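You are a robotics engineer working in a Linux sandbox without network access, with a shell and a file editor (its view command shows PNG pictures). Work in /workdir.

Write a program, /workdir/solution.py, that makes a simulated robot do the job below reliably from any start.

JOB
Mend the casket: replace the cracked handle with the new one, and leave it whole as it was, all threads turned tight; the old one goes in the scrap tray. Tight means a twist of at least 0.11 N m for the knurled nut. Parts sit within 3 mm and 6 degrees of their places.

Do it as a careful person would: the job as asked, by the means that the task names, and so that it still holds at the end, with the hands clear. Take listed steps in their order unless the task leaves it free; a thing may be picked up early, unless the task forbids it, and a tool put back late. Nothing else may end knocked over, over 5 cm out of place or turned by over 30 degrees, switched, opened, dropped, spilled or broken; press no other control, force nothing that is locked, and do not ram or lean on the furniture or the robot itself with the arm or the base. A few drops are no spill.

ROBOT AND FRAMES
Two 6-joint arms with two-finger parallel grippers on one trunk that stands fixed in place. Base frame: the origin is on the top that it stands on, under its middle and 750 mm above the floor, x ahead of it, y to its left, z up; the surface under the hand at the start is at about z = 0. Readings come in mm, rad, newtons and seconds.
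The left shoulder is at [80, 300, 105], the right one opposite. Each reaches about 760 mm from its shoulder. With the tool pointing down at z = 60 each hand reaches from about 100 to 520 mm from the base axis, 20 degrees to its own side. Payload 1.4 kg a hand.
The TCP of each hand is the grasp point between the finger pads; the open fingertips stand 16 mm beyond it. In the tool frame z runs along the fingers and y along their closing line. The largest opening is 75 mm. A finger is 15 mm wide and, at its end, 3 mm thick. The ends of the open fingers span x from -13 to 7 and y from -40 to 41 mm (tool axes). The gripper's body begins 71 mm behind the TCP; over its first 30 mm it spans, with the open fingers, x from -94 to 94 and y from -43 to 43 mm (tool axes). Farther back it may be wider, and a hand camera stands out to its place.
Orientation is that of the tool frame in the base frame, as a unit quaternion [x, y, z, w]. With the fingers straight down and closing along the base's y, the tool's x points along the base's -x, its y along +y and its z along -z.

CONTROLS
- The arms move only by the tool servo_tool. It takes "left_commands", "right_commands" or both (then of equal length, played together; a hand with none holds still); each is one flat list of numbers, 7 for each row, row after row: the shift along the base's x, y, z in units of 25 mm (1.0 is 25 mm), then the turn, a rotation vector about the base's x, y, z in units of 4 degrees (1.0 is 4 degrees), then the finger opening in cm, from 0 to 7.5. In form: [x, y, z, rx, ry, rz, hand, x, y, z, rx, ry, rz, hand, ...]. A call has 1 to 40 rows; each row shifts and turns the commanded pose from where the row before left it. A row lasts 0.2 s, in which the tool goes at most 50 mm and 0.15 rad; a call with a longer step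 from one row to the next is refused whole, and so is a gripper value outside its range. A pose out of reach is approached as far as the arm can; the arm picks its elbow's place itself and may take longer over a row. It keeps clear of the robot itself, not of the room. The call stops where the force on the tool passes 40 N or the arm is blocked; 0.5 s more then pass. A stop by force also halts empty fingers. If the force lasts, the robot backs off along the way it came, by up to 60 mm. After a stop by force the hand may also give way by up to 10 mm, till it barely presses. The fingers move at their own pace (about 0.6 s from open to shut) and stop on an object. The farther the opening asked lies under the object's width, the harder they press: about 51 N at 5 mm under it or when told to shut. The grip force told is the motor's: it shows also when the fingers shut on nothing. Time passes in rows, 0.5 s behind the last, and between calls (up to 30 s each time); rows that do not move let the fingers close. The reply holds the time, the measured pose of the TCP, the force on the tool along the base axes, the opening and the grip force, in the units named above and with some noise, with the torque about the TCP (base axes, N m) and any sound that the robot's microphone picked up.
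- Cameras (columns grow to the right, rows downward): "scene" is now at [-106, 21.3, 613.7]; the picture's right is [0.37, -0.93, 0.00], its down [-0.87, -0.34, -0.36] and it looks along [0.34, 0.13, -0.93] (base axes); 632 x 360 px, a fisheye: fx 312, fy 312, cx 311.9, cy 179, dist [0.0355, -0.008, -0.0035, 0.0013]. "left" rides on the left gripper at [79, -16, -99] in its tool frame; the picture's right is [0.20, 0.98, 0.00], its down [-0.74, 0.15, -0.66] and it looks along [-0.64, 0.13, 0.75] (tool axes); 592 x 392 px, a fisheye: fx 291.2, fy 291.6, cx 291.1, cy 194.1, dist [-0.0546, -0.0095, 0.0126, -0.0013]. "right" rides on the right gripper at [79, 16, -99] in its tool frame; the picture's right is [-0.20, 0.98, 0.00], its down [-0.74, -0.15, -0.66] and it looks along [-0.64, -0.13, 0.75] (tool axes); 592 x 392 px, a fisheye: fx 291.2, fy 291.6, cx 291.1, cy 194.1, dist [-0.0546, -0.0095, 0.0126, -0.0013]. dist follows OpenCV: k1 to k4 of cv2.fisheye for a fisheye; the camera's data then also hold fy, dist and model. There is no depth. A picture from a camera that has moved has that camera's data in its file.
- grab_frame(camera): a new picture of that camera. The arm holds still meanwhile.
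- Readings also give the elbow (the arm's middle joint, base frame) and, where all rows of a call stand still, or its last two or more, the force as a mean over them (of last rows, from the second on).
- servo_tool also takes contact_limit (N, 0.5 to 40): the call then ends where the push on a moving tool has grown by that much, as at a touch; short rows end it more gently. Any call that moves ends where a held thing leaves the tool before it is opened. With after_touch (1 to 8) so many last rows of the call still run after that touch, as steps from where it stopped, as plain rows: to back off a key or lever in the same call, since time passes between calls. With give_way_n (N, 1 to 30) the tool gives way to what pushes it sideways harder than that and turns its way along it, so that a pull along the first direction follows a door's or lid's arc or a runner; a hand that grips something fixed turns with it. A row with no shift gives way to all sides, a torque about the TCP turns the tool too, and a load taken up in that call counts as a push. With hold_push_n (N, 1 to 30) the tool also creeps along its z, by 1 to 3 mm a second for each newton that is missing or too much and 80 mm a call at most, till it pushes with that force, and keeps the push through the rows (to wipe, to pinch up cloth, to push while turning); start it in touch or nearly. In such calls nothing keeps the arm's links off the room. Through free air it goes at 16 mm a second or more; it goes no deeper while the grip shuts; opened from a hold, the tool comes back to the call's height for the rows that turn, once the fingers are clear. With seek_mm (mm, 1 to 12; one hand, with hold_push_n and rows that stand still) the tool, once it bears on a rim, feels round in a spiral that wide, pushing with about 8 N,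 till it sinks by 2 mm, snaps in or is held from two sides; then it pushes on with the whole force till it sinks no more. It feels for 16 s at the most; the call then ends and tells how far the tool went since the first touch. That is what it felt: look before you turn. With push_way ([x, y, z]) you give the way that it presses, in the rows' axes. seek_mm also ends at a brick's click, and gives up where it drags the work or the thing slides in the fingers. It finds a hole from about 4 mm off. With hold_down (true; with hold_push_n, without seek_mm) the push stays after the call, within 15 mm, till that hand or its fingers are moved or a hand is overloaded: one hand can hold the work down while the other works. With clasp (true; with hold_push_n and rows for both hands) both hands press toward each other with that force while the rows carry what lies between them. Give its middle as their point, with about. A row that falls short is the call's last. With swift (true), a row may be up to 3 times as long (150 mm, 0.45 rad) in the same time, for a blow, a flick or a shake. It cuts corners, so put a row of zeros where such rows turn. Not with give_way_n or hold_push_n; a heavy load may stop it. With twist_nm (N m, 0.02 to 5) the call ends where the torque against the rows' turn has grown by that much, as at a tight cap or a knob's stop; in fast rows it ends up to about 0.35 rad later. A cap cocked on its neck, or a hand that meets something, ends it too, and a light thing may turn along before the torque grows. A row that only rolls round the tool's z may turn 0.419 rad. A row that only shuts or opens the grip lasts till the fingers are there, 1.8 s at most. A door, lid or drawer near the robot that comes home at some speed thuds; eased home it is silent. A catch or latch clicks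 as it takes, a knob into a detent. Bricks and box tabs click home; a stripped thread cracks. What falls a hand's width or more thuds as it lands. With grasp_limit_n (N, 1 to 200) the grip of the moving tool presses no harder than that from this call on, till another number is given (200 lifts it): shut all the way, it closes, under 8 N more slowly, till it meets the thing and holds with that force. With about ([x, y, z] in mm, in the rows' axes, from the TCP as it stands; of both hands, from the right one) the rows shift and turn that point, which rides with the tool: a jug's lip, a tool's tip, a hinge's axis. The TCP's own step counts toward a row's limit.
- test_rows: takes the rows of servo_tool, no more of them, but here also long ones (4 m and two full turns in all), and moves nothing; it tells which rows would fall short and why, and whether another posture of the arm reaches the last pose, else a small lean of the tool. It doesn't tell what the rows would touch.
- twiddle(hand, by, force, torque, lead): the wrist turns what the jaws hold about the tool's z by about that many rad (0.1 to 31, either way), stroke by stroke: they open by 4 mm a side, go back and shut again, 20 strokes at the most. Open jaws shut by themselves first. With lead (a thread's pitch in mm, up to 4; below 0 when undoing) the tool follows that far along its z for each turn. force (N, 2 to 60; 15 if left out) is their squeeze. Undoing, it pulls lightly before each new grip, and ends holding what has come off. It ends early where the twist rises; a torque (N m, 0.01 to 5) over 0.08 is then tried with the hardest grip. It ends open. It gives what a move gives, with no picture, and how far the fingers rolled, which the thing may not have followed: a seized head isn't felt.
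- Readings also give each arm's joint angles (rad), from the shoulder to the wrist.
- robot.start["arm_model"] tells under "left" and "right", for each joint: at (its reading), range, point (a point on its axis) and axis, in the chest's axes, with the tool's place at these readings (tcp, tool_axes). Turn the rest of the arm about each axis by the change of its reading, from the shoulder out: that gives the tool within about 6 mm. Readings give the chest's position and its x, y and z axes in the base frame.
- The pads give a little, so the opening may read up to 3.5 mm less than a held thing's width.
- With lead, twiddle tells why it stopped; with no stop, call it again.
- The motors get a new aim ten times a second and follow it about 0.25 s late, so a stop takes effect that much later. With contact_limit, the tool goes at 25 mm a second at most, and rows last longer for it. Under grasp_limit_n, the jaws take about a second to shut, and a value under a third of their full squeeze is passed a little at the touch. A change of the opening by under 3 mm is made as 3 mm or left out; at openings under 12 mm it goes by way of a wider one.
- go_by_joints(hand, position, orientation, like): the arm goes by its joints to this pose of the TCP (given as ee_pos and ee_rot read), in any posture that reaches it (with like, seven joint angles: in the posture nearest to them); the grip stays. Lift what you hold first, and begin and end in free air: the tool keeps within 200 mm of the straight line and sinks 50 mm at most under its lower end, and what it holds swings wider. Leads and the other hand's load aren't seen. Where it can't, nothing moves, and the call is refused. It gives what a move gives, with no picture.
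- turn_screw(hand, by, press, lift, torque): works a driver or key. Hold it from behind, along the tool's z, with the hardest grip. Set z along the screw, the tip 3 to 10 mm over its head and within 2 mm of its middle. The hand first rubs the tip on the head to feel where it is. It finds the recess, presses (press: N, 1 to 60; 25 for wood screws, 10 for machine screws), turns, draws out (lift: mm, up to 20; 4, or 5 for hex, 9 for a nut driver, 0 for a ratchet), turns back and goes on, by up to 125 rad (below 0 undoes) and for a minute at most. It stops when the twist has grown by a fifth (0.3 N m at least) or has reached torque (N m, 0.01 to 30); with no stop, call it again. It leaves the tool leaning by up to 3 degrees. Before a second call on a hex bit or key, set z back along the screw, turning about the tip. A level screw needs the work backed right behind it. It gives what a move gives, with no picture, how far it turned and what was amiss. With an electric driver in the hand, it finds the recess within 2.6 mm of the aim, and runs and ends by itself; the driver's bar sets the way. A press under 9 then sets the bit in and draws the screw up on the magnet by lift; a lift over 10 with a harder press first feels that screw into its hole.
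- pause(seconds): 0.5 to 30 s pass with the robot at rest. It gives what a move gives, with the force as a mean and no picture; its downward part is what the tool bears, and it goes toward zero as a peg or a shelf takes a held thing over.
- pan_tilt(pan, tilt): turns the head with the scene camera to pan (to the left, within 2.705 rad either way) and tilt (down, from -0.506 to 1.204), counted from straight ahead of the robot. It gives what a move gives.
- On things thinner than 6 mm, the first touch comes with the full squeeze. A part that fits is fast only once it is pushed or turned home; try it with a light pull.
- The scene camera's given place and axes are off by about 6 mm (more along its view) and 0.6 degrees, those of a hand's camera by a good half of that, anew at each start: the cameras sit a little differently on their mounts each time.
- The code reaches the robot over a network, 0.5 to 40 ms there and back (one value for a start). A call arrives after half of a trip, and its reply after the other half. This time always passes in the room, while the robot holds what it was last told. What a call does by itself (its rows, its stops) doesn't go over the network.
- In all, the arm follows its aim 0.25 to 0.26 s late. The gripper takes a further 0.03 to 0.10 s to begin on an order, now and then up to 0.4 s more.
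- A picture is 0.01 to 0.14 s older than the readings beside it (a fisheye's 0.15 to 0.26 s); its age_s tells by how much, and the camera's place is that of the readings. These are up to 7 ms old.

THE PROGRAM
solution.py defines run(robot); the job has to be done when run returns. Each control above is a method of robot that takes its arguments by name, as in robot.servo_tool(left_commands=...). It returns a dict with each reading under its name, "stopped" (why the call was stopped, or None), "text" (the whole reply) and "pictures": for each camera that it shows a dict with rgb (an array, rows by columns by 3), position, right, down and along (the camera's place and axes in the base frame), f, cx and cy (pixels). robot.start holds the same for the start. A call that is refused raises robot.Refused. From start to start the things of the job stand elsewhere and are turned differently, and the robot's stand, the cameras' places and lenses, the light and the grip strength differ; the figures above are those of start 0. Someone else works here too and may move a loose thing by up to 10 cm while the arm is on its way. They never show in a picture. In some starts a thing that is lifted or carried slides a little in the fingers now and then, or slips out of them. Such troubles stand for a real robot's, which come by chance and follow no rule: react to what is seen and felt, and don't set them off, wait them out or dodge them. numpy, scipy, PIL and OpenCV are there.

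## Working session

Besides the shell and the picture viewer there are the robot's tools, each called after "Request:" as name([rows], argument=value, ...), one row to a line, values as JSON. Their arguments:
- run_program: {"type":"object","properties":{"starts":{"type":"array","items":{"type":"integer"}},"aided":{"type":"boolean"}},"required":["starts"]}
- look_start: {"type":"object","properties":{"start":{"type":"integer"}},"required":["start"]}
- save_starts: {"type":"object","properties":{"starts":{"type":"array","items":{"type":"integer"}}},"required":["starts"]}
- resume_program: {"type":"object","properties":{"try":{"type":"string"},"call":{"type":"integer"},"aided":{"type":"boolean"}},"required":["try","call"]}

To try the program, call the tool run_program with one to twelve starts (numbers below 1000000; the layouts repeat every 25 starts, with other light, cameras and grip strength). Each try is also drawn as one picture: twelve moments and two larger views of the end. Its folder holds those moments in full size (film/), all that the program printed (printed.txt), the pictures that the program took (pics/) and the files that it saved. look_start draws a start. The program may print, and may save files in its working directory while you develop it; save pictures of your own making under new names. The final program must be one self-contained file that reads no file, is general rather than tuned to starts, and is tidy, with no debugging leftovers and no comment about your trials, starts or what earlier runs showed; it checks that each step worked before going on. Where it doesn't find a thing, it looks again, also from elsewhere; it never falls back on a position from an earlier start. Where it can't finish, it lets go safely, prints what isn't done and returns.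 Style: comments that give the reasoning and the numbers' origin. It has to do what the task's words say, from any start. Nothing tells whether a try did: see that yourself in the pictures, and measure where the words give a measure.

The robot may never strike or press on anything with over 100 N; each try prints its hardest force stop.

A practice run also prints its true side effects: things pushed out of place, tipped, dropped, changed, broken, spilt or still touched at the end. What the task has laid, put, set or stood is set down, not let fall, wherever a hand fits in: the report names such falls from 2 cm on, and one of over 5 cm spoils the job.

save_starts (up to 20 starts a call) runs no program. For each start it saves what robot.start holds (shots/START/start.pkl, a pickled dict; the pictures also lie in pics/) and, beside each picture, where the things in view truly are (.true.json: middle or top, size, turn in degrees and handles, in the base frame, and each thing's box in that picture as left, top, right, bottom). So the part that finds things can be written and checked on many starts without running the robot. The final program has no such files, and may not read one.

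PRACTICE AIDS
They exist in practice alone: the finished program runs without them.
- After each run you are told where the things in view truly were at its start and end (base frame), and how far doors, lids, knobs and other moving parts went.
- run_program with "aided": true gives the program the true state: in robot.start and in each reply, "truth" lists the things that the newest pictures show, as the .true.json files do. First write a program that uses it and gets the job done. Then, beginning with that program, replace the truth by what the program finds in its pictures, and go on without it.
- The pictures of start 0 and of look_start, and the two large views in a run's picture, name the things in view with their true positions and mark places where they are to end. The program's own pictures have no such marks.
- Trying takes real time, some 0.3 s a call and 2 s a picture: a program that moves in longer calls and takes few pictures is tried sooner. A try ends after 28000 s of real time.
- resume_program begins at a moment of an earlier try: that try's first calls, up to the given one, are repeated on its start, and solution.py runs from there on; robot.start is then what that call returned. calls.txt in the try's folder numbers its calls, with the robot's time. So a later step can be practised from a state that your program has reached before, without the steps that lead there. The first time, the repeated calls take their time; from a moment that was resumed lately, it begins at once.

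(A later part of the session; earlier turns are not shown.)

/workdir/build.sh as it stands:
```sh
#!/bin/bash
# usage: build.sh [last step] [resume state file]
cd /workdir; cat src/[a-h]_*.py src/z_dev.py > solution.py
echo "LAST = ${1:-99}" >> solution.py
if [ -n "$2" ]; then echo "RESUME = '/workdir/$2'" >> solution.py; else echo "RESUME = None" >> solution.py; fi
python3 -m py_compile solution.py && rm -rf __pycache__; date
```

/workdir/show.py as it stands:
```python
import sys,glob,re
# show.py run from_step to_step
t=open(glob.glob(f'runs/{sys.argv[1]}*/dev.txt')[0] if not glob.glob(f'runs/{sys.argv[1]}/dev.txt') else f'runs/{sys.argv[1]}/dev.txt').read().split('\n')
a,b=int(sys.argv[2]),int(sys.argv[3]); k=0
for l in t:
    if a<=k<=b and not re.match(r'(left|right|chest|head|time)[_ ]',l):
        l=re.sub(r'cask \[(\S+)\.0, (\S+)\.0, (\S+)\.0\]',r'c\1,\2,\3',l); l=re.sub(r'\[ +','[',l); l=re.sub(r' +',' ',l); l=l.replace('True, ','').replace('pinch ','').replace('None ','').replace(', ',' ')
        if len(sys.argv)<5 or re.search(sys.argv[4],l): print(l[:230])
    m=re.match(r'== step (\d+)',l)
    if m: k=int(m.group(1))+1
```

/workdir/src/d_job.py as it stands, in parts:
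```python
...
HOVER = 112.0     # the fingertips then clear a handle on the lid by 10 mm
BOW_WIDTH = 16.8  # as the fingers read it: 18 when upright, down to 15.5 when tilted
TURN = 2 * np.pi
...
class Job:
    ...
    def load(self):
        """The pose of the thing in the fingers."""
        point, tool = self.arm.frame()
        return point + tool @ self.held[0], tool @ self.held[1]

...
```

```bash
cd /workdir; sed -i 's/^BOW_WIDTH = 16.8  # as the fingers read it: 18 when upright, down to 15.5 when tilted/BOW_WIDTH = 17.0  # as the fingers read it: 18 when upright, 16 when tilted/' src/d_job.py; ./build.sh
```

```text
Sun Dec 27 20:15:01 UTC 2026
```

Request:
run_program(starts=[159,161,157,153,154,160,171,151,166,163,168,173], aided=true)

```text
start 159: the program ran to its end; ended at 1207 s after 824 calls; force stops 0; side effects: none; picture: runs/030_start159/film.png
truly, at the start (base frame, mm): green casket middle [357.0, 20.0, 42.0], turned -91.0 degrees; new handle middle [169.0, 99.0, 18.0], turned 137.0 degrees; handle collar middle [360.0, 100.0, 71.0], turned -91.0 degrees; handle collar middle [357.0, -60.0, 71.0], turned -91.0 degrees; knurled nut middle [360.0, 100.0, 81.0], turned -91.0 degrees; knurled nut middle [357.0, -60.0, 81.0], turned -91.0 degrees; cracked handle middle [359.0, 20.0, 79.0], turned -91.0 degrees; scrap tray top [245.0, 317.0, 4.0], turned -90.0 degrees; corner guard middle [352.0, -238.0, 21.0], turned 180.0 degrees; leather rosette middle [417.0, -205.0, 27.0], turned -90.0 degrees; red box bag middle [395.0, -430.0, 56.0], turned -90.0 degrees; peg board middle [357.0, -205.0, 15.0], turned -90.0 degrees; corner guard middle [292.0, -238.0, 21.0], turned 180.0 degrees; corner guard middle [352.0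, -172.0, 21.0], turned 90.0 degrees; scrap tray middle [245.0, 317.0, 13.0], turned -90.0 degrees; corner guard middle [292.0, -172.0, 21.0], turned 90.0 degrees
truly, at the end (base frame, mm): green casket middle [354.0, 28.0, 42.0], turned -96.0 degrees; new handle middle [356.0, 27.0, 79.0], turned 84.0 degrees; handle collar middle [363.0, 107.0, 71.0], turned -95.0 degrees; handle collar middle [347.0, -53.0, 71.0], turned -95.0 degrees; knurled nut middle [363.0, 107.0, 81.0], turned 114.0 degrees; knurled nut middle [347.0, -52.0, 81.0], turned -140.0 degrees; cracked handle middle [242.0, 319.0, 22.0], turned 1.0 degrees; scrap tray top [245.0, 317.0, 4.0], turned -90.0 degrees; red box bag middle [395.0, -430.0, 56.0], turned -90.0 degrees; black spindle nut middle [290.0, 460.0, 8.0], turned -90.0 degrees; beeswax stick middle [370.0, 470.0, 28.0], turned -82.0 degrees; scrap tray middle [245.0, 317.0, 13.0], turned -90.0 degrees; felt buff middle [310.0, 540.0, 9.0], turned -90.0 degrees; corner guard middle [292.0, -238.0, 21.0], turned 180.0 degrees; orange guide nut middle [390.0, 545.0, 8.0], turned -90.0 degrees; corner guard middle [352.0, -238.0, 21.0], turned 180.0 degrees
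== step 11 done at call 824
real 771 cpu 31 calls 825

start 161: the program ran to its end; ended at 1197 s after 848 calls; force stops 0; side effects: none; picture: runs/030_start161/film.png
truly, at the start (base frame, mm): green casket middle [378.0, 59.0, 42.0], turned -88.0 degrees; new handle middle [167.0, 48.0, 18.0], turned -169.0 degrees; handle collar middle [377.0, 139.0, 71.0], turned -88.0 degrees; handle collar middle [382.0, -21.0, 71.0], turned -88.0 degrees; knurled nut middle [377.0, 139.0, 81.0], turned -88.0 degrees; knurled nut middle [382.0, -21.0, 81.0], turned -88.0 degrees; cracked handle middle [379.0, 59.0, 79.0], turned -88.0 degrees; scrap tray top [245.0, 317.0, 4.0], turned -90.0 degrees; corner guard middle [352.0, -238.0, 21.0], turned 180.0 degrees; leather rosette middle [417.0, -205.0, 27.0], turned -90.0 degrees; peg board middle [357.0, -205.0, 15.0], turned -90.0 degrees; red box bag middle [395.0, -430.0, 56.0], turned -90.0 degrees; corner guard middle [292.0, -238.0, 21.0], turned 180.0 degrees; corner guard middle [352.0, -172.0, 21.0], turned 90.0 degrees; scrap tray middle [245.0, 317.0, 13.0], turned -90.0 degrees; corner guard middle [292.0, -172.0, 21.0], turned 90.0 degrees
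truly, at the end (base frame, mm): green casket middle [371.0, 65.0, 42.0], turned -90.0 degrees; new handle middle [373.0, 64.0, 79.0], turned 90.0 degrees; handle collar middle [373.0, 145.0, 71.0], turned -89.0 degrees; handle collar middle [373.0, -15.0, 71.0], turned -92.0 degrees; knurled nut middle [374.0, 145.0, 81.0], turned -128.0 degrees; knurled nut middle [372.0, -15.0, 81.0], turned -137.0 degrees; cracked handle middle [243.0, 319.0, 22.0], turned 0.0 degrees; scrap tray top [245.0, 317.0, 4.0], turned -90.0 degrees; red box bag middle [395.0, -430.0, 56.0], turned -90.0 degrees; black spindle nut middle [290.0, 460.0, 8.0], turned -90.0 degrees; beeswax stick middle [370.0, 470.0, 28.0], turned -82.0 degrees; brass spacer middle [215.0, 465.0, 6.0], turned -90.0 degrees; scrap tray middle [245.0, 317.0, 13.0], turned -90.0 degrees; felt buff middle [310.0, 540.0, 9.0], turned -90.0 degrees; corner guard middle [292.0, -238.0, 21.0], turned 180.0 degrees; corner guard middle [352.0, -238.0, 21.0], turned 180.0 degrees
== step 11 done at call 848
real 784 cpu 32 calls 849

start 157: the program ran to its end; ended at 1054 s after 1058 calls; force stops 0; side effects: none; picture: runs/030_start157/film.png
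truly, at the start (base frame, mm): green casket middle [332.0, 116.0, 42.0], turned -84.0 degrees; new handle middle [154.0, 261.0, 18.0], turned -100.0 degrees; handle collar middle [325.0, 196.0, 71.0], turned -84.0 degrees; knurled nut middle [325.0, 196.0, 81.0], turned -84.0 degrees; knurled nut middle [342.0, 36.0, 81.0], turned -84.0 degrees; cracked handle middle [333.0, 116.0, 79.0], turned -84.0 degrees; scrap tray top [245.0, 417.0, 4.0], turned -90.0 degrees; red box bag middle [395.0, -330.0, 56.0], turned -90.0 degrees; corner guard middle [352.0, -138.0, 21.0], turned 180.0 degrees; leaflet middle [576.0, 199.0, 133.0], turned -79.0 degrees; corner guard middle [292.0, -138.0, 21.0], turned 180.0 degrees; leather rosette middle [417.0, -105.0, 27.0], turned -90.0 degrees; scrap tray middle [245.0, 417.0, 13.0], turned -90.0 degrees; peg board middle [357.0, -105.0, 15.0], turned -90.0 degrees; leaflet middle [639.0, -330.0, 133.0], turned -90.0 degrees; corner guard middle [352.0, -72.0, 21.0], turned 90.0 degrees
truly, at the end (base frame, mm): green casket middle [332.0, 114.0, 42.0], turned -84.0 degrees; new handle middle [332.0, 113.0, 79.0], turned -84.0 degrees; handle collar middle [324.0, 194.0, 71.0], turned -85.0 degrees; handle collar middle [341.0, 35.0, 71.0], turned -85.0 degrees; knurled nut middle [324.0, 194.0, 81.0], turned -122.0 degrees; knurled nut middle [342.0, 35.0, 81.0], turned -119.0 degrees; cracked handle middle [242.0, 417.0, 22.0], turned 1.0 degrees; scrap tray top [245.0, 417.0, 4.0], turned -90.0 degrees; scrap tray middle [245.0, 417.0, 13.0], turned -90.0 degrees; red box bag middle [395.0, -330.0, 56.0], turned -90.0 degrees; black spindle nut middle [290.0, 560.0, 8.0], turned -90.0 degrees; beeswax stick middle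 [370.0, 570.0, 28.0], turned -82.0 degrees; steel collar middle [145.0, 590.0, 5.0], turned -90.0 degrees; corner guard middle [292.0, -138.0, 21.0], turned 180.0 degrees; corner guard middle [352.0, -138.0, 21.0], turned 180.0 degrees; masking frame middle [355.0, -700.0, 16.0], turned 0.0 degrees
== step 11 done at call 1058
real 719 cpu 36 calls 1059

start 153: the program ran to its end; ended at 916 s after 632 calls; force stops 0; side effects: none; picture: runs/030_start153/film.png
truly, at the start (base frame, mm): green casket middle [164.0, 38.0, 42.0], turned -115.0 degrees; new handle middle [381.0, 48.0, 18.0], turned 144.0 degrees; knurled nut middle [199.0, 110.0, 81.0], turned -115.0 degrees; knurled nut middle [132.0, -35.0, 81.0], turned -115.0 degrees; cracked handle middle [166.0, 37.0, 79.0], turned -115.0 degrees; scrap tray top [245.0, 267.0, 4.0], turned -90.0 degrees; leather rosette middle [417.0, -255.0, 27.0], turned -90.0 degrees; corner guard middle [352.0, -288.0, 21.0], turned 180.0 degrees; peg board middle [357.0, -255.0, 15.0], turned -90.0 degrees; corner guard middle [352.0, -222.0, 21.0], turned 90.0 degrees; corner guard middle [292.0, -288.0, 21.0], turned 180.0 degrees; beeswax stick middle [370.0, 420.0, 28.0], turned -82.0 degrees; corner guard middle [292.0, -222.0, 21.0], turned 90.0 degrees; scrap tray middle [245.0, 267.0, 13.0], turned -90.0 degrees; black spindle nut middle [290.0, 410.0, 8.0], turned -90.0 degrees; red box bag middle [395.0, -480.0, 56.0], turned -90.0 degrees
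truly, at the end (base frame, mm): green casket middle [166.0, 36.0, 42.0], turned -114.0 degrees; new handle middle [167.0, 35.0, 79.0], turned 66.0 degrees; handle collar middle [200.0, 109.0, 71.0], turned -112.0 degrees; handle collar middle [134.0, -37.0, 71.0], turned -117.0 degrees; knurled nut middle [200.0, 108.0, 81.0], turned -142.0 degrees; knurled nut middle [134.0, -38.0, 81.0], turned -143.0 degrees; cracked handle middle [241.0, 270.0, 22.0], turned 1.0 degrees; scrap tray top [245.0, 267.0, 4.0], turned -90.0 degrees; beeswax stick middle [370.0, 420.0, 28.0], turned -82.0 degrees; black spindle nut middle [290.0, 410.0, 8.0], turned -90.0 degrees; red box bag middle [395.0, -480.0, 56.0], turned -90.0 degrees; felt buff middle [310.0, 490.0, 9.0], turned -90.0 degrees; brass spacer middle [215.0, 415.0, 6.0], turned -90.0 degrees; corner guard middle [292.0, -288.0, 21.0], turned 180.0 degrees; grooved burnisher middle [220.0, 495.0, 16.0], turned -90.0 degrees; corner guard middle [352.0, -288.0, 21.0], turned 180.0 degrees
== step 11 done at call 632
real 612 cpu 25 calls 633

start 154: the program ran to its end; ended at 879 s after 610 calls; force stops 0; side effects: none; picture: runs/030_start154/film.png
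truly, at the start (base frame, mm): green casket middle [328.0, 132.0, 42.0], turned -65.0 degrees; new handle middle [299.0, -71.0, 18.0], turned 13.0 degrees; handle collar middle [296.0, 205.0, 71.0], turned -65.0 degrees; handle collar middle [363.0, 60.0, 71.0], turned -65.0 degrees; knurled nut middle [296.0, 205.0, 81.0], turned -65.0 degrees; knurled nut middle [363.0, 60.0, 81.0], turned -65.0 degrees; cracked handle middle [329.0, 132.0, 79.0], turned -65.0 degrees; scrap tray top [245.0, 317.0, 4.0], turned -90.0 degrees; corner guard middle [352.0, -238.0, 21.0], turned 180.0 degrees; leather rosette middle [417.0, -205.0, 27.0], turned -90.0 degrees; peg board middle [357.0, -205.0, 15.0], turned -90.0 degrees; corner guard middle [292.0, -238.0, 21.0], turned 180.0 degrees; red box bag middle [395.0, -430.0, 56.0], turned -90.0 degrees; corner guard middle [352.0, -172.0, 21.0], turned 90.0 degrees; scrap tray middle [245.0, 317.0, 13.0], turned -90.0 degrees; corner guard middle [292.0, -172.0, 21.0], turned 90.0 degrees
truly, at the end (base frame, mm): green casket middle [325.0, 134.0, 42.0], turned -65.0 degrees; new handle middle [327.0, 134.0, 79.0], turned -65.0 degrees; handle collar middle [360.0, 62.0, 71.0], turned -64.0 degrees; knurled nut middle [293.0, 207.0, 81.0], turned -110.0 degrees; knurled nut middle [360.0, 62.0, 81.0], turned -100.0 degrees; cracked handle middle [242.0, 318.0, 22.0], turned 0.0 degrees; scrap tray top [245.0, 317.0, 4.0], turned -90.0 degrees; red box bag middle [395.0, -430.0, 56.0], turned -90.0 degrees; black spindle nut middle [290.0, 460.0, 8.0], turned -90.0 degrees; beeswax stick middle [370.0, 470.0, 28.0], turned -82.0 degrees; scrap tray middle [245.0, 317.0, 13.0], turned -90.0 degrees; felt buff middle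 [310.0, 540.0, 9.0], turned -90.0 degrees; corner guard middle [292.0, -238.0, 21.0], turned 180.0 degrees; orange guide nut middle [390.0, 545.0, 8.0], turned -90.0 degrees; corner guard middle [352.0, -238.0, 21.0], turned 180.0 degrees; steel collar middle [135.0, 560.0, 5.0], turned -90.0 degrees
== step 11 done at call 610
real 591 cpu 23 calls 611

start 160: the program ran to its end; ended at 930 s after 629 calls; force stops 0; side effects: none; picture: runs/030_start160/film.png
truly, at the start (base frame, mm): green casket middle [281.0, 152.0, 42.0], turned -94.0 degrees; new handle middle [421.0, 140.0, 18.0], turned 91.0 degrees; handle collar middle [288.0, 232.0, 71.0], turned -94.0 degrees; knurled nut middle [288.0, 232.0, 81.0], turned -94.0 degrees; knurled nut middle [277.0, 73.0, 81.0], turned -94.0 degrees; cracked handle middle [283.0, 152.0, 79.0], turned -94.0 degrees; scrap tray top [245.0, 367.0, 4.0], turned -90.0 degrees; red box bag middle [395.0, -380.0, 56.0], turned -90.0 degrees; corner guard middle [352.0, -188.0, 21.0], turned 180.0 degrees; leather rosette middle [417.0, -155.0, 27.0], turned -90.0 degrees; corner guard middle [292.0, -188.0, 21.0], turned 180.0 degrees; peg board middle [357.0, -155.0, 15.0], turned -90.0 degrees; leaflet middle [563.0, 189.0, 133.0], turned -92.0 degrees; scrap tray middle [245.0, 367.0, 13.0], turned -90.0 degrees; corner guard middle [352.0, -122.0, 21.0], turned 90.0 degrees; corner guard middle [292.0, -122.0, 21.0], turned 90.0 degrees
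truly, at the end (base frame, mm): green casket middle [281.0, 151.0, 42.0], turned -93.0 degrees; new handle middle [282.0, 150.0, 79.0], turned 87.0 degrees; handle collar middle [287.0, 230.0, 71.0], turned -94.0 degrees; handle collar middle [278.0, 71.0, 71.0], turned -93.0 degrees; knurled nut middle [287.0, 231.0, 81.0], turned -145.0 degrees; knurled nut middle [278.0, 71.0, 81.0], turned -148.0 degrees; cracked handle middle [241.0, 369.0, 22.0], turned 1.0 degrees; scrap tray top [245.0, 367.0, 4.0], turned -90.0 degrees; red box bag middle [395.0, -380.0, 56.0], turned -90.0 degrees; scrap tray middle [245.0, 367.0, 13.0], turned -90.0 degrees; black spindle nut middle [290.0, 510.0, 8.0], turned -90.0 degrees; beeswax stick middle [370.0, 520.0, 28.0], turned -82.0 degrees; felt buff middle [310.0, 590.0, 9.0], turned -90.0 degrees; corner guard middle [292.0, -188.0, 21.0], turned 180.0 degrees; orange guide nut middle [390.0, 595.0, 8.0], turned -90.0 degrees; corner guard middle [352.0, -188.0, 21.0], turned 180.0 degrees
== step 11 done at call 629
real 642 cpu 24 calls 630

start 171: the program ran to its end; ended at 1061 s after 741 calls; force stops 0; side effects: none; picture: runs/030_start171/film.png
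truly, at the start (base frame, mm): green casket middle [353.0, 72.0, 42.0], turned -90.0 degrees; new handle middle [295.0, -134.0, 18.0], turned 10.0 degrees; handle collar middle [355.0, 152.0, 71.0], turned -90.0 degrees; handle collar middle [355.0, -8.0, 71.0], turned -90.0 degrees; knurled nut middle [355.0, 152.0, 81.0], turned -90.0 degrees; knurled nut middle [355.0, -8.0, 81.0], turned -90.0 degrees; cracked handle middle [355.0, 72.0, 79.0], turned -90.0 degrees; scrap tray top [245.0, 267.0, 4.0], turned -90.0 degrees; leather rosette middle [417.0, -255.0, 27.0], turned -90.0 degrees; corner guard middle [352.0, -288.0, 21.0], turned 180.0 degrees; peg board middle [357.0, -255.0, 15.0], turned -90.0 degrees; corner guard middle [352.0, -222.0, 21.0], turned 90.0 degrees; corner guard middle [292.0, -288.0, 21.0], turned 180.0 degrees; beeswax stick middle [370.0, 420.0, 28.0], turned -82.0 degrees; corner guard middle [292.0, -222.0, 21.0], turned 90.0 degrees; scrap tray middle [245.0, 267.0, 13.0], turned -90.0 degrees
truly, at the end (base frame, mm): green casket middle [348.0, 74.0, 42.0], turned -93.0 degrees; new handle middle [349.0, 73.0, 79.0], turned -92.0 degrees; handle collar middle [353.0, 154.0, 71.0], turned -92.0 degrees; handle collar middle [346.0, -6.0, 71.0], turned -94.0 degrees; knurled nut middle [353.0, 154.0, 81.0], turned -121.0 degrees; knurled nut middle [346.0, -6.0, 81.0], turned -132.0 degrees; cracked handle middle [243.0, 267.0, 22.0], turned 0.0 degrees; scrap tray top [245.0, 267.0, 4.0], turned -90.0 degrees; black spindle nut middle [290.0, 410.0, 8.0], turned -90.0 degrees; beeswax stick middle [370.0, 420.0, 28.0], turned -82.0 degrees; brass spacer middle [215.0, 415.0, 6.0], turned -90.0 degrees; red box bag middle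 [395.0, -480.0, 56.0], turned -90.0 degrees; felt buff middle [310.0, 490.0, 9.0], turned -90.0 degrees; corner guard middle [292.0, -288.0, 21.0], turned 180.0 degrees; grooved burnisher middle [220.0, 495.0, 16.0], turned -90.0 degrees; corner guard middle [352.0, -288.0, 21.0], turned 180.0 degrees
== step 11 done at call 741
real 694 cpu 31 calls 742

start 151: the program ran to its end; ended at 954 s after 674 calls; force stops 0; side effects: none; picture: runs/030_start151/film.png
truly, at the start (base frame, mm): green casket middle [379.0, 109.0, 42.0], turned -70.0 degrees; new handle middle [386.0, -76.0, 18.0], turned -173.0 degrees; handle collar middle [352.0, 184.0, 71.0], turned -70.0 degrees; handle collar middle [408.0, 34.0, 71.0], turned -70.0 degrees; knurled nut middle [352.0, 184.0, 81.0], turned -70.0 degrees; knurled nut middle [408.0, 34.0, 81.0], turned -70.0 degrees; cracked handle middle [380.0, 109.0, 79.0], turned -70.0 degrees; scrap tray top [245.0, 317.0, 4.0], turned -90.0 degrees; corner guard middle [352.0, -238.0, 21.0], turned 180.0 degrees; leather rosette middle [417.0, -205.0, 27.0], turned -90.0 degrees; peg board middle [357.0, -205.0, 15.0], turned -90.0 degrees; corner guard middle [292.0, -238.0, 21.0], turned 180.0 degrees; red box bag middle [395.0, -430.0, 56.0], turned -90.0 degrees; corner guard middle [352.0, -172.0, 21.0], turned 90.0 degrees; scrap tray middle [245.0, 317.0, 13.0], turned -90.0 degrees; corner guard middle [292.0, -172.0, 21.0], turned 90.0 degrees
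truly, at the end (base frame, mm): green casket middle [376.0, 112.0, 42.0], turned -72.0 degrees; new handle middle [379.0, 112.0, 79.0], turned 108.0 degrees; handle collar middle [352.0, 189.0, 71.0], turned -72.0 degrees; handle collar middle [403.0, 37.0, 71.0], turned -72.0 degrees; knurled nut middle [353.0, 188.0, 81.0], turned -108.0 degrees; knurled nut middle [403.0, 36.0, 81.0], turned -104.0 degrees; cracked handle middle [244.0, 317.0, 22.0], turned 0.0 degrees; scrap tray top [245.0, 317.0, 4.0], turned -90.0 degrees; red box bag middle [395.0, -430.0, 56.0], turned -90.0 degrees; black spindle nut middle [290.0, 460.0, 8.0], turned -90.0 degrees; beeswax stick middle [370.0, 470.0, 28.0], turned -82.0 degrees; brass spacer middle [215.0, 465.0, 6.0], turned -90.0 degrees; scrap tray middle [245.0, 317.0, 13.0], turned -90.0 degrees; felt buff middle [310.0, 540.0, 9.0], turned -90.0 degrees; corner guard middle [292.0, -238.0, 21.0], turned 180.0 degrees; corner guard middle [352.0, -238.0, 21.0], turned 180.0 degrees
== step 11 done at call 674
real 663 cpu 27 calls 675

start 166: the program ran to its end; ended at 862 s after 595 calls; force stops 0; side effects: none; picture: runs/030_start166/film.png
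truly, at the start (base frame, mm): green casket middle [373.0, 259.0, 42.0], turned -106.0 degrees; new handle middle [208.0, 19.0, 18.0], turned 19.0 degrees; handle collar middle [396.0, 336.0, 71.0], turned -106.0 degrees; handle collar middle [352.0, 182.0, 71.0], turned -106.0 degrees; knurled nut middle [396.0, 336.0, 81.0], turned -106.0 degrees; knurled nut middle [352.0, 182.0, 81.0], turned -106.0 degrees; cracked handle middle [374.0, 259.0, 79.0], turned -106.0 degrees; scrap tray top [200.0, 207.0, 4.0], turned -169.0 degrees; red box bag middle [395.0, -330.0, 56.0], turned -90.0 degrees; corner guard middle [352.0, -138.0, 21.0], turned 180.0 degrees; leaflet middle [592.0, 202.0, 133.0], turned -92.0 degrees; corner guard middle [292.0, -138.0, 21.0], turned 180.0 degrees; leather rosette middle [417.0, -105.0, 27.0], turned -90.0 degrees; peg board middle [357.0, -105.0, 15.0], turned -90.0 degrees; leaflet middle [639.0, -330.0, 133.0], turned -90.0 degrees; scrap tray middle [200.0, 207.0, 13.0], turned -169.0 degrees
truly, at the end (base frame, mm): green casket middle [372.0, 260.0, 42.0], turned -106.0 degrees; new handle middle [374.0, 260.0, 79.0], turned 74.0 degrees; handle collar middle [394.0, 337.0, 71.0], turned -106.0 degrees; handle collar middle [352.0, 183.0, 71.0], turned -107.0 degrees; knurled nut middle [395.0, 337.0, 81.0], turned -149.0 degrees; knurled nut middle [352.0, 182.0, 81.0], turned -151.0 degrees; cracked handle middle [200.0, 206.0, 22.0], turned -79.0 degrees; scrap tray top [200.0, 207.0, 4.0], turned -169.0 degrees; red box bag middle [395.0, -330.0, 56.0], turned -90.0 degrees; black spindle nut middle [290.0, 560.0, 8.0], turned -90.0 degrees; beeswax stick middle [370.0, 570.0, 28.0], turned -82.0 degrees; scrap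 tray middle [200.0, 207.0, 13.0], turned -169.0 degrees; felt buff middle [310.0, 640.0, 9.0], turned -90.0 degrees; steel collar middle [145.0, 590.0, 5.0], turned -90.0 degrees; corner guard middle [292.0, -138.0, 21.0], turned 180.0 degrees; orange guide nut middle [390.0, 645.0, 8.0], turned -90.0 degrees
== step 11 done at call 595
real 594 cpu 24 calls 596

start 163: the program ran to its end; ended at 1056 s after 772 calls; force stops 0; side effects: none; picture: runs/030_start163/film.png
truly, at the start (base frame, mm): green casket middle [168.0, 87.0, 42.0], turned -111.0 degrees; new handle middle [358.0, 117.0, 18.0], turned -82.0 degrees; knurled nut middle [198.0, 162.0, 81.0], turned -111.0 degrees; knurled nut middle [142.0, 12.0, 81.0], turned -111.0 degrees; cracked handle middle [170.0, 87.0, 79.0], turned -111.0 degrees; scrap tray top [245.0, 317.0, 4.0], turned -90.0 degrees; corner guard middle [352.0, -238.0, 21.0], turned 180.0 degrees; leather rosette middle [417.0, -205.0, 27.0], turned -90.0 degrees; peg board middle [357.0, -205.0, 15.0], turned -90.0 degrees; red box bag middle [395.0, -430.0, 56.0], turned -90.0 degrees; corner guard middle [292.0, -238.0, 21.0], turned 180.0 degrees; corner guard middle [352.0, -172.0, 21.0], turned 90.0 degrees; scrap tray middle [245.0, 317.0, 13.0], turned -90.0 degrees; corner guard middle [292.0, -172.0, 21.0], turned 90.0 degrees; beeswax stick middle [370.0, 470.0, 28.0], turned -82.0 degrees; leaflet middle [582.0, 158.0, 133.0], turned -86.0 degrees
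truly, at the end (base frame, mm): green casket middle [169.0, 86.0, 42.0], turned -111.0 degrees; new handle middle [170.0, 85.0, 79.0], turned -111.0 degrees; handle collar middle [198.0, 161.0, 71.0], turned -111.0 degrees; handle collar middle [142.0, 11.0, 71.0], turned -113.0 degrees; knurled nut middle [199.0, 161.0, 81.0], turned -154.0 degrees; knurled nut middle [143.0, 11.0, 81.0], turned -148.0 degrees; cracked handle middle [240.0, 318.0, 22.0], turned 0.0 degrees; scrap tray top [245.0, 317.0, 4.0], turned -90.0 degrees; red box bag middle [395.0, -430.0, 56.0], turned -90.0 degrees; black spindle nut middle [290.0, 460.0, 8.0], turned -90.0 degrees; beeswax stick middle [370.0, 470.0, 28.0], turned -82.0 degrees; scrap tray middle [245.0, 317.0, 13.0], turned -90.0 degrees; felt buff middle [310.0, 540.0, 9.0], turned -90.0 degrees; corner guard middle [292.0, -238.0, 21.0], turned 180.0 degrees; corner guard middle [352.0, -238.0, 21.0], turned 180.0 degrees; orange guide nut middle [390.0, 545.0, 8.0], turned -90.0 degrees
Trouble: the collar has slid in the fingers
== step 11 done at call 772
real 728 cpu 29 calls 773

start 168: the program ran to its end; ended at 1021 s after 696 calls; force stops 0; side effects: none; picture: runs/030_start168/film.png
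truly, at the start (base frame, mm): green casket middle [376.0, 132.0, 42.0], turned -119.0 degrees; new handle middle [311.0, -73.0, 18.0], turned -174.0 degrees; handle collar middle [416.0, 201.0, 71.0], turned -119.0 degrees; handle collar middle [338.0, 61.0, 71.0], turned -119.0 degrees; knurled nut middle [416.0, 201.0, 81.0], turned -119.0 degrees; knurled nut middle [338.0, 61.0, 81.0], turned -119.0 degrees; cracked handle middle [377.0, 131.0, 79.0], turned -119.0 degrees; scrap tray top [245.0, 317.0, 4.0], turned -90.0 degrees; corner guard middle [352.0, -238.0, 21.0], turned 180.0 degrees; leather rosette middle [417.0, -205.0, 27.0], turned -90.0 degrees; peg board middle [357.0, -205.0, 15.0], turned -90.0 degrees; red box bag middle [395.0, -430.0, 56.0], turned -90.0 degrees; corner guard middle [292.0, -238.0, 21.0], turned 180.0 degrees; corner guard middle [352.0, -172.0, 21.0], turned 90.0 degrees; scrap tray middle [245.0, 317.0, 13.0], turned -90.0 degrees; corner guard middle [292.0, -172.0, 21.0], turned 90.0 degrees
truly, at the end (base frame, mm): green casket middle [375.0, 133.0, 42.0], turned -119.0 degrees; new handle middle [377.0, 133.0, 79.0], turned 62.0 degrees; handle collar middle [415.0, 202.0, 71.0], turned -118.0 degrees; handle collar middle [338.0, 63.0, 71.0], turned -119.0 degrees; knurled nut middle [415.0, 203.0, 81.0], turned -161.0 degrees; knurled nut middle [338.0, 63.0, 81.0], turned -154.0 degrees; cracked handle middle [240.0, 317.0, 22.0], turned 0.0 degrees; scrap tray top [245.0, 317.0, 4.0], turned -90.0 degrees; red box bag middle [395.0, -430.0, 56.0], turned -90.0 degrees; black spindle nut middle [290.0, 460.0, 8.0], turned -90.0 degrees; beeswax stick middle [370.0, 470.0, 28.0], turned -82.0 degrees;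 scrap tray middle [245.0, 317.0, 13.0], turned -90.0 degrees; felt buff middle [310.0, 540.0, 9.0], turned -90.0 degrees; corner guard middle [292.0, -238.0, 21.0], turned 180.0 degrees; corner guard middle [352.0, -238.0, 21.0], turned 180.0 degrees; orange guide nut middle [390.0, 545.0, 8.0], turned -90.0 degrees
Trouble: the nut doesn't lie level in the fingers
== step 11 done at call 696
real 666 cpu 28 calls 697

start 173: the program ran to its end; ended at 946 s after 669 calls; force stops 0; side effects: none; picture: runs/030_start173/film.png
truly, at the start (base frame, mm): green casket middle [326.0, 136.0, 42.0], turned -113.0 degrees; new handle middle [210.0, -65.0, 18.0], turned 170.0 degrees; handle collar middle [359.0, 209.0, 71.0], turned -113.0 degrees; knurled nut middle [359.0, 209.0, 81.0], turned -113.0 degrees; knurled nut middle [297.0, 62.0, 81.0], turned -113.0 degrees; cracked handle middle [328.0, 135.0, 79.0], turned -113.0 degrees; scrap tray top [158.0, 107.0, 4.0], turned 0.0 degrees; leather rosette middle [367.0, -255.0, 27.0], turned -90.0 degrees; corner guard middle [302.0, -288.0, 21.0], turned 180.0 degrees; peg board middle [307.0, -255.0, 15.0], turned -90.0 degrees; corner guard middle [302.0, -222.0, 21.0], turned 90.0 degrees; beeswax stick middle [320.0, 420.0, 28.0], turned -82.0 degrees; corner guard middle [242.0, -288.0, 21.0], turned 180.0 degrees; corner guard middle [242.0, -222.0, 21.0], turned 90.0 degrees; red box bag middle [345.0, -480.0, 56.0], turned -90.0 degrees; black spindle nut middle [240.0, 410.0, 8.0], turned -90.0 degrees
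truly, at the end (base frame, mm): green casket middle [324.0, 137.0, 42.0], turned -113.0 degrees; new handle middle [326.0, 136.0, 79.0], turned -113.0 degrees; handle collar middle [357.0, 210.0, 71.0], turned -111.0 degrees; handle collar middle [294.0, 63.0, 71.0], turned -114.0 degrees; knurled nut middle [357.0, 210.0, 81.0], turned -154.0 degrees; knurled nut middle [294.0, 63.0, 81.0], turned -150.0 degrees; cracked handle middle [156.0, 111.0, 22.0], turned 88.0 degrees; scrap tray top [158.0, 107.0, 4.0], turned 0.0 degrees; red box bag middle [345.0, -480.0, 56.0], turned -90.0 degrees; beeswax stick middle [320.0, 420.0, 28.0], turned -82.0 degrees; black spindle nut middle [240.0, 410.0, 8.0], turned -90.0 degrees; felt buff middle [260.0, 490.0, 9.0], turned -90.0 degrees; corner guard middle [302.0, -288.0, 21.0], turned 180.0 degrees; corner guard middle [242.0, -288.0, 21.0], turned 180.0 degrees; orange guide nut middle [340.0, 495.0, 8.0], turned -90.0 degrees; leather rosette middle [367.0, -255.0, 27.0], turned -90.0 degrees
== step 11 done at call 669
real 628 cpu 26 calls 670
```

```bash
cd /workdir; for r in 159 161 157 171 163; do echo $r $(grep '== step' runs/030_start$r/dev.txt | awk '{print $NF}'); done; python3 show.py 030_start163 0 11 | grep -v '^ sink\|touch\|nudge\|turned' | grep -B22 -A3 "Trouble" | cut -c1-190;  python3 show.py 030_start168 0 11 | grep -v '^ sink\|touch\|nudge\|turned' | grep -B6 -A8 "Trouble" | cut -c1-190
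```

```text
159 12 74 162 192 222 259 348 441 553 691 822 824
161 12 109 177 204 232 275 391 513 647 739 846 848
157 12 85 156 188 224 261 705 789 859 957 1056 1058
171 12 93 163 190 217 251 376 459 544 635 739 741
163 12 77 141 172 198 232 305 534 576 682 770 772
 in hand [-0.52 -0.04 -0.06] [0.35]
 error [-0.2 0.14 2. ] 0.0 [71.12]
432 t562 thread (680 26 1 3) [79. -1.4 74.5] w 25.7 F [-1.5 1.2 7.3] Mz -0.01 c168,88,42 -110.0 0 col[80 -2 73]-111/8
 in hand [-1.3 -0.22 -0.19] [0.33]
 ledge 70.0 attempt 5 [80.11 0.5 69.26]
435 t565 thread (694 6 1 3) [78.9 -1.7 76.8] w 25.7 F [1.6 -1.9 -0.3] Mz 0.0 c168,88,42 -110.0 0 col[81 -3 76]-111/8
 in hand [-0.82 -0.1 -0.11] [0.35]
 error [0.77 -0.58 2. ] 0.0 [71.53]
442 t576 thread (680 10 1 3) [79. -2.2 76.5] w 25.7 F [1.2 -0.2 0.3] Mz 0.02 c168,88,42 -110.0 0 col[80 -3 75]-111/7
 in hand [-0.54 -0.34 -0.07] [0.33]
 error [0.19 -0.47 2. ] 0.0 [71.21]
449 t587 thread (684 8 0 3) [78.8 -2.1 76.3] w 25.7 F [0.7 0.2 0.3] Mz 0.03 c168,88,42 -110.0 0 col[80 -3 75]-111/7
 in hand [-0.55 -0.15 -0.07] [0.35]
 error [0.31 -0.27 2. ] 0.0 [71.05]
454 t594 thread (690 8 1 3) [78.9 -2.1 76.1] w 25.6 F [1.9 -0.9 1.1] Mz -0.03 c168,88,42 -110.0 0 col[80 -3 75]-111/7
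 in hand [-0.59 -0.14 -0.08] [0.36]
 error [0.2 -0.31 2. ] 0.0 [70.85]
459 t600 thread (690 17 1 3) [78.8 -2.1 76. ] w 25.6 F [0.8 -1.1 0.9] Mz 0.02 c168,88,42 -110.0 0 col[80 -3 75]-111/7
 in hand [-0.65 -0.47 -0.08] [0.37]
 error [0.27 -0.22 2. ] 0.0 [70.77]
467 t606 thread (686 17 1 3) [79.4 -1.5 74.3] w 25.6 F [-1.2 2.5 8.1] Mz 0.02 c168,88,42 -110.0 0 col[81 -3 73]-112/9
 in hand [-1.68 -0.15 -0.27] [0.31]
Trouble: the collar has slid in the fingers
470 t609 lift (643 6 1 3) [79.9 -0.4 101.7] w 25.6 F [0.3 0.6 -3.9] Mz -0.02 c168,88,42 -110.0 0 col[81 -1 100]-112/9
484 t623 over (597 14 4 3) [50.3 -36.4 112. ] w 38.6 F [3.9 -3. 2.4] Mz 0.05 c168,88,42 -110.0 0 col[51 -39 66]-111/0
 sight collar [51.01 -36.35 62. ] [0.5]
 on stud [-80.12 0.06 74.45]
== step 9 done at call 552
557 t800 over (738 7 9 3) [48.3 34.4 117.3] w 36.8 F [6.1 -2. 1.4] Mz -0.05 c375,131,42 -119.0 0 nut[51 36 69]-135/0
 sight nut [49.95 37.67 62. ] [0.69]
563 t806 take (690 5 4 2) [51.3 31.9 71.7] w 23.4 F [-6.3 1.4 -0.1] Mz -0.06 c375,131,42 -119.0 0 nut[52 30 70]-135/1
 sight nut [] 0.12414094
Trouble: the nut doesn't lie level in the fingers
582 t822 over (738 3 3 2) [50.6 39.6 113.2] w 36.4 F [6.2 -2. 3. ] Mz 0.04 c375,131,42 -119.0 0 nut[52 30 69]-136/0
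 sight nut [51.59 31.85 62. ] [0.69]
585 t826 over (607 7 2 2) [51.9 31.1 112.7] w 36.4 F [5.5 -1.2 2.1] Mz 0.04 c375,131,42 -119.0 0 nut[52 30 69]-136/0
590 t831 take (567 12 1 3) [52. 33.2 71.2] w 23.4 F [-1.3 0.6 0. ] Mz 0.03 c375,131,42 -119.0 0 nut[52 31 69]-136/0
 sight nut [51.64 32.23 62. ] [0.49]
 held [-1.04 0.09 9.23]
593 t834 lift (592 6 2 3) [51.9 33.5 100.8] w 23.4 F [0.2 0.8 -4.1] Mz 0.05 c375,131,42 -119.0 0 nut[52 31 98]-136/0
597 t838 thread (706 12 3 3) [77.9 -0.5 95.2] w 23.4 F [6.3 -3.7 1.4] Mz 0.02 c375,131,42 -119.0 0 col[80 -2 71]-118/0 nut[78 -3 93]-137/0
```

```bash
cd /workdir; python3 an37.py 030_start168 556 563 'knurled nut' | cut -c1-200; python3 show.py 030_start157 6 6 | grep -v '^ sink\|touch\|nudge' | cut -c1-150 | head -30; python3 - <<'E'
import pickle,collections
log=pickle.load(open('/workdir/runs/030_start157/log.pkl','rb'))
print(collections.Counter(n for n,_,_ in log[262:706]))
E
```

```text
556 pau 0 p [371.3 186.6 129.4] dq [313 -97  85 -51  45 321] lag [ -6 -28  21 -11   5  10] F [ 6.1 -2.   1.4] 36.8 [(69.0, -135.0, 0)]  
558 ser 7 p [367.  189.4  81.6] dq [ -10    8  183 -165   -4   29] lag [ -6  18  15 -17  -8  13] F [ 0.2 -1.3  3.6] 36.8 [(69.0, -135.0, 0)]  
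559 ser 2 p [368.2 190.7  81.5] dq [ -2   0   0  -3   4 -12] lag [ -3  14 -22 -23   9  -6] F [-6.7  0.8 -2.2] 36.8 [(69.0, -135.0, 0)]  
560 ser 2 p [368.8 190.2  81.8] dq [-1  0 -2  0 -2  3] lag [ -2  13 -22 -28  -9  20] F [-6.5  1.5 -1.8] 36.8 [(69.0, -135.0, 0)]  
561 ser 1 p [375.  187.6  83.1] dq [  0   0  -9 -18  -2   6] lag [ -2  13 -13 -10  -7  13] F [-6.1  1.1  0. ] 23.4 [(70.0, -135.0, 1)]  
562 pau 0 p [375.1 187.6  83.1] dq [ 0  1 -1  0  0  0] lag [ -2  12 -12 -10  -7  13] F [-6.3  1.4 -0.1] 23.4 [(70.0, -135.0, 1)]  
 measure new handle 62.0 0.6 0.39 [131.66 276.2 1.52 51.31]
 measure new handle 0 0.89 0.8 [151.05 263.7 1.4 1.47]
 plan 0 [1.4 1.4 -0.3 0.3 46. ] [208.18 194.15 1.4 ]
 measure new handle 0 0.72 0.86 [148.07 264.88 1.41 3.14]
 measure new handle 62.0 0.58 0.34 [194.09 208.74 1.56 21.52]
 measure new handle 0 0.84 0.94 [211.07 192.65 1.49 1.08]
 plan 0 [-1.65 -1.47 0. 0. -28. ] [329.39 119.3 -1.47]
 measure new handle 0 0.98 0.89 [211.37 191.99 1.49 -0.49]
 in hand [-27.66 0.03 24. ] [0.5 -0.58 0.52] 0.91 [-0.82 0.32 -0.47]
648 t462 renew (528 4 2 2) [-27.9 -1.3 119.5] w 17.8 F [-4.9 2.3 -2.9] Mz -0.07 c331,117,42 -84.0 0 new[-1 0 115]-84/1
 in hand [-27.07 -0.66 22.52] [0.78 -0.11 0.69] 0.69 [-0.38 -0.52 1.69]
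651 t464 thread (507 5 2 2) [-26.1 1.2 107.8] w 17.8 F [3.3 -3.8 2. ] Mz -0.04 c331,117,42 -84.0 0 new[1 3 103]-83/1
 in hand [-27.07 -0.07 22.52] [-0.17 -0.12 0.23] 0.78 [-0.03 0.61 0.06]
 error [-1.87 0.72 2.9 ] -0.74 [85.13 85.33]
659 t474 thread (523 3 1 2) [-27.8 -0.2 111.5] w 17.8 F [1. -1.3 -0.2] Mz -0.04 c331,117,42 -84.0 0 new[-1 1 107]-84/1
 in hand [-27.06 -0.63 22.51] [0.88 -0.13 0.55] 0.69 [-0.03 -0.3 0.18]
 error [0.59 -0.83 2.89] 0.45 [88.81 89.04]
665 t480 thread (514 3 1 2) [-27.3 0.2 109.1] w 17.8 F [-0.6 0.7 -0.7] Mz -0.01 c331,117,42 -84.0 0 new[-1 1 105]-84/1
 in hand [-27.04 -0.68 22.52] [1.04 -0.09 0.53] 0.71 [0.09 -0.43 -0.03]
 error [0.14 -0.38 2.9 ] 0.18 [86.59 86.4 ]
668 t483 thread (558 2 1 2) [-27.1 0.3 102.3] w 17.8 F [-2.3 1.9 -1. ] Mz 0.02 c331,117,42 -84.0 0 new[-1 1 97]-84/1
 in hand [-27.1 -0.15 22.47] [0.16 -0.2 0.15] 0.79 [0.04 0.46 0.19]
 ledge 84.0 attempt 0 [-80.47 -0.15 80.6 79.51 0.56 78.1 ]
675 t489 thread (592 2 0 2) [-25.9 0.2 97.1] w 17.8 F [-1.9 2.2 -0.3] Mz -0.05 c331,117,42 -84.0 0 new[1 1 93]-84/0
 in hand [-27.08 -0.04 22.48] [-0.01 -0.16 0.06] 0.73 [0.06 -0.2 -0.03]
 error [0.19 0.92 2.8 ] 0.61 [74.39 74.79]
684 t502 thread (575 5 1 2) [-26.5 0.6 96.5] w 17.8 F [2. -1.5 0.4] Mz 0.05 c331,117,42 -84.0 0 new[0 2 92]-84/1
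 in hand [-27.06 -0.04 22.49] [0.03 -0.13 0.05] 0.73 [0.07 0.57 -0.2 ]
 error [-0.6 0.05 2.55] -0.1 [74.27 73.37]
691 t514 thread (548 1 0 3) [-26.6 -0.1 96.7] w 17.8 F [0.2 -0.6 -0.8] Mz 0.03 c331,117,42 -84.0 0 new[0 1 92]-84/1
Counter({'test_rows': 348, 'servo_tool': 61, 'pause': 15, 'grab_frame': 15, 'go_by_joints': 5})
```

```bash
cd /workdir; for f in runs/024_start1* runs/030*; do echo -n "${f#runs/} "; awk '/== step/{s=$3+1} /ledge/{printf "%d:%d/%d ", s,$2,$4}' $f/dev.txt | tr ' ' '\n' | awk -F/ 'NF>1{a[$1]=$2; if(!($1 in o)){o[$1]=++n; k[n]=$1}} END{for(i=1;i<=n;i++) printf "%s=%s ", k[i], a[k[i]]}'; echo; done;  python3 show.py 030_start163 7 7 | grep -v '^ sink\|touch\|nudge\|turned' | cut -c1-150 | sed -n 8,62p | grep -v 'in hand'
```

```text
024_start100 6:84=0 6:70=0 7:84=0 7:70=4 8:84=0 8:70=0 9:84=0 10:84=0 
024_start101 6:84=0 6:70=0 7:84=0 7:70=0 8:84=0 8:70=2 9:84=0 10:84=0 
024_start111 6:84=0 6:70=0 7:84=0 7:70=0 8:84=0 8:70=0 9:84=0 10:84=0 
024_start114 6:84=0 6:70=0 7:84=0 7:70=0 8:84=0 8:70=0 9:84=0 10:84=0 
024_start115 6:84=0 6:70=0 7:84=0 7:70=0 8:84=0 8:70=0 9:84=1 10:84=0 
024_start116 6:84=0 6:70=0 7:84=0 7:70=0 8:84=0 8:70=1 9:84=0 10:84=0 
024_start117 6:84=0 6:70=0 7:84=0 7:70=0 8:84=0 8:70=0 9:84=0 10:84=0 
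024_start118 6:84=0 6:70=0 7:84=0 7:70=0 8:84=0 8:70=0 9:84=0 10:84=0 
024_start119 6:84=0 6:70=0 7:84=0 7:70=0 8:84=0 8:70=0 9:84=0 10:84=0 
024_start122 6:84=0 6:70=0 7:84=0 7:70=0 8:84=0 8:70=0 9:84=0 10:84=0 
024_start124 6:84=0 6:70=0 7:84=0 7:70=0 8:84=0 8:70=0 9:84=0 10:84=0 
030_start151 6:84=0 6:70=0 7:84=0 7:70=0 8:84=0 8:70=0 9:84=0 10:84=0 
030_start153 6:84=0 6:70=0 7:84=0 7:70=0 8:84=0 8:70=0 9:84=0 10:84=0 
030_start154 6:84=0 6:70=0 7:84=0 7:70=0 8:84=0 8:70=0 9:84=0 10:84=0 
030_start157 6:84=0 6:70=0 7:84=0 7:70=0 8:84=0 8:70=0 9:84=0 10:84=0 
030_start159 6:84=0 6:70=0 7:84=0 7:70=0 8:84=0 8:70=0 9:84=0 10:84=0 
030_start160 6:84=0 6:70=0 7:84=0 7:70=0 8:84=0 8:70=0 9:84=0 10:84=0 
030_start161 6:84=0 6:70=0 7:84=0 7:70=0 8:84=0 8:70=2 9:84=0 10:84=0 
030_start163 6:84=0 6:70=0 7:84=0 7:70=0 8:84=0 8:70=0 9:84=0 10:84=0 
030_start166 6:84=0 6:70=0 7:84=0 7:70=0 8:84=0 8:70=0 9:84=0 10:84=0 
030_start168 6:84=0 6:70=0 7:84=0 7:70=0 8:84=0 8:70=0 9:84=0 10:84=0 
030_start171 6:84=0 6:70=0 7:84=0 7:70=0 8:84=0 8:70=0 9:84=0 10:84=0 
030_start173 6:84=0 6:70=0 7:84=0 7:70=0 8:84=0 8:70=0 9:84=0 10:84=0 
 error [0.85 -0.22 2. ] 0.0 [87.24]
326 t460 thread (625 7 1 3) [79.1 -1.2 92.7] w 25.7 F [0.6 -0.4 -0.5] Mz 0.03 c168,88,42 -111.0 0 col[81 -1 91]-110/0
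 error [0.18 -0.05 2. ] 0.0 [87.18]
329 t462 thread (608 8 1 3) [79.3 -0.7 86.3] w 25.7 F [-1.6 0.3 0.6] Mz -0.03 c168,88,42 -111.0 0 col[80 0 85]-110/2
 ledge 84.0 attempt 0 [80.15 0.56 80.9 ]
332 t465 thread (615 9 0 3) [79. -1.4 79.3] w 25.7 F [2.2 -2.2 1.5] Mz -0.01 c168,88,42 -111.0 0 col[81 -1 78]-110/0
 error [0.26 -0.15 2. ] 0.0 [73.78]
337 t470 thread (614 10 0 3) [79.2 -1.1 76.8] w 25.7 F [-0.7 0.5 0.4] Mz 0.03 c168,88,42 -111.0 0 col[80 0 75]-110/1
 error [0.25 -0.17 2. ] 0.0 [71.3]
345 t476 thread (653 15 1 3) [79.4 -0.9 73.9] w 25.7 F [-2. 0.7 6.7] Mz 0.0 c168,88,42 -111.0 0 col[80 0 73]-110/2
 ledge 70.0 attempt 0 [80.23 0.48 68.51]
348 t478 thread (611 8 1 3) [79.2 -1.3 76.9] w 25.7 F [1.5 -2. -0.2] Mz 0.03 c168,88,42 -111.0 0 col[81 -1 76]-110/2
 error [0.17 -0.25 2. ] 0.0 [71.47]
356 t484 thread (641 26 1 3) [79.5 -1. 74. ] w 25.7 F [-1.2 2.2 5.3] Mz 0.02 c168,88,42 -111.0 0 col[80 0 73]-110/3
 ledge 70.0 attempt 1 [80.38 0.44 68.58]
359 t487 thread (645 10 1 3) [79.3 -1.5 77.6] w 25.7 F [1.7 -2.2 -0.3] Mz -0.01 c168,88,42 -111.0 0 col[81 -1 76]-110/2
 error [-0.04 0.14 2. ] 0.0 [72.18]
367 t493 thread (650 21 1 3) [79.5 -1.2 74. ] w 25.7 F [-2.2 1.2 8.9] Mz 0.01 c168,88,42 -110.0 0 col[80 -2 73]-110/5
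 ledge 70.0 attempt 2 [80.49 0.4 68.66]
370 t495 thread (658 13 0 3) [79.4 -1.6 77.2] w 25.7 F [2.4 -2.2 0.9] Mz 0.01 c168,88,42 -110.0 0 col[81 -3 76]-110/4
 error [-0.18 -1. 2. ] 0.0 [71.82]
374 t500 thread (656 12 0 3) [78.6 -2.1 77. ] w 25.7 F [-0.3 0.5 -0.2] Mz 0.01 c168,88,42 -110.0 0 col[80 -3 76]-110/4
 error [-0.39 -0.03 2. ] 0.0 [71.68]
378 t504 thread (670 4 1 3) [78.4 -1.9 77. ] w 25.7 F [0.2 -0.1 0.7] Mz -0.02 c168,88,42 -110.0 0 col[80 -3 76]-110/4
 error [-0.14 0.08 2. ] 0.0 [71.63]
386 t510 thread (676 34 1 3) [79.3 -1.2 74.2] w 25.7 F [-2.2 2.1 5.7] Mz 0.02 c168,88,42 -110.0 0 col[80 -2 73]-110/6
 ledge 70.0 attempt 3 [80.34 0.47 68.91]
389 t512 thread (686 15 1 3) [79.2 -1.6 76.8] w 25.7 F [0.9 -0.6 -0.9] Mz -0.02 c168,88,42 -110.0 0 col[81 -3 76]-110/5
 error [0.6 -0.08 2. ] 0.0 [71.46]
393 t516 thread (660 16 1 3) [79.3 -1.9 76.6] w 25.7 F [-0.5 -0.4 0.5] Mz 0.0 c168,88,42 -110.0 0 col[81 -3 75]-110/5
 error [0.26 0.01 2. ] 0.0 [71.29]
401 t523 thread (672 24 1 3) [79.6 -1.5 74.1] w 25.7 F [-1.8 1. 8.4] Mz -0.01 c168,88,42 -110.0 0 col[81 -3 73]-110/7
 ledge 70.0 attempt 4 [80.66 0.28 68.89]
404 t525 thread (652 16 1 3) [79.5 -1.9 76.8] w 25.7 F [2.2 -3. 0.2] Mz 0.0 c168,88,42 -110.0 0 col[81 -3 76]-110/6
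 error [-0.69 -0.59 2. ] 0.0 [71.51]
411 t536 thread (675 7 1 3) [79.2 -2.2 76.5] w 25.7 F [1. -1.1 0.2] Mz 0.02 c168,88,42 -110.0 0 col[81 -3 75]-111/6
```

```bash
cd /workdir; python3 - <<'E'
import glob,re,numpy as np
ok=[];bad=[]
for f in sorted(glob.glob('runs/024_start1*/dev.txt')+glob.glob('runs/030*/dev.txt')+glob.glob('runs/021*/dev.txt')+glob.glob('runs/029*/dev.txt')):
    for l in open(f):
        m=re.match(r'\s+ledge (\S+) attempt (\d+) \[(.*)\]',l)
        if m:
            v=np.array(m[3].split(),float)
            if len(v)==3 and m[1]=='70.0':
                r=[abs(v[0])-80,v[1]*np.sign(v[0]),v[2]]
                (ok if v[2]<68.4 else bad).append(r)
                if v[2]>=68.4 or int(m[2])>0: print(f[5:17],m[2],v)
ok=np.array(ok); print(len(ok),np.percentile(np.hypot(ok[:,0],ok[:,1]),[10,50,90,100]).round(2),ok.mean(0).round(2),np.percentile(ok[:,2],[0,50,90,100]))
E
```

```text
021_start101 0 [79.01 -0.37 69.69]
021_start101 1 [79.21 -0.51 69.53]
021_start101 2 [80.51  0.17 66.78]
021_start108 0 [80.03  0.41 69.16]
021_start108 1 [80.12  0.46 69.05]
021_start108 2 [80.64  0.46 69.  ]
021_start108 3 [7.965e+01 5.000e-02 6.897e+01]
021_start108 4 [80.77 -0.12 67.43]
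021_start20/ 0 [79.62  0.2  68.49]
021_start20/ 1 [79.43  0.16 67.65]
024_start100 0 [80.38  0.35 68.42]
024_start100 1 [80.36  0.33 68.48]
024_start100 2 [80.25  0.48 68.59]
024_start100 3 [79.88  0.67 68.68]
024_start100 4 [80.56  0.16 68.39]
024_start101 0 [-80.12  -0.19  69.59]
024_start101 1 [-80.07  -0.29  69.5 ]
024_start101 2 [-79.8    0.26  67.04]
024_start116 0 [-79.89   0.08  68.45]
024_start116 1 [-80.06   0.41  68.31]
030_start161 0 [-80.25  -0.1   69.45]
030_start161 1 [-80.35  -0.16  69.56]
030_start161 2 [-79.6    0.08  66.97]
030_start163 0 [80.23  0.48 68.51]
030_start163 1 [80.38  0.44 68.58]
030_start163 2 [80.49  0.4  68.66]
030_start163 3 [80.34  0.47 68.91]
030_start163 4 [80.66  0.28 68.89]
030_start163 5 [80.11  0.5  69.26]
72 [0.15 0.36 0.62 0.93] [4.000e-02 4.000e-02 6.742e+01] [66.34  67.365 68.138 68.39 ]
```

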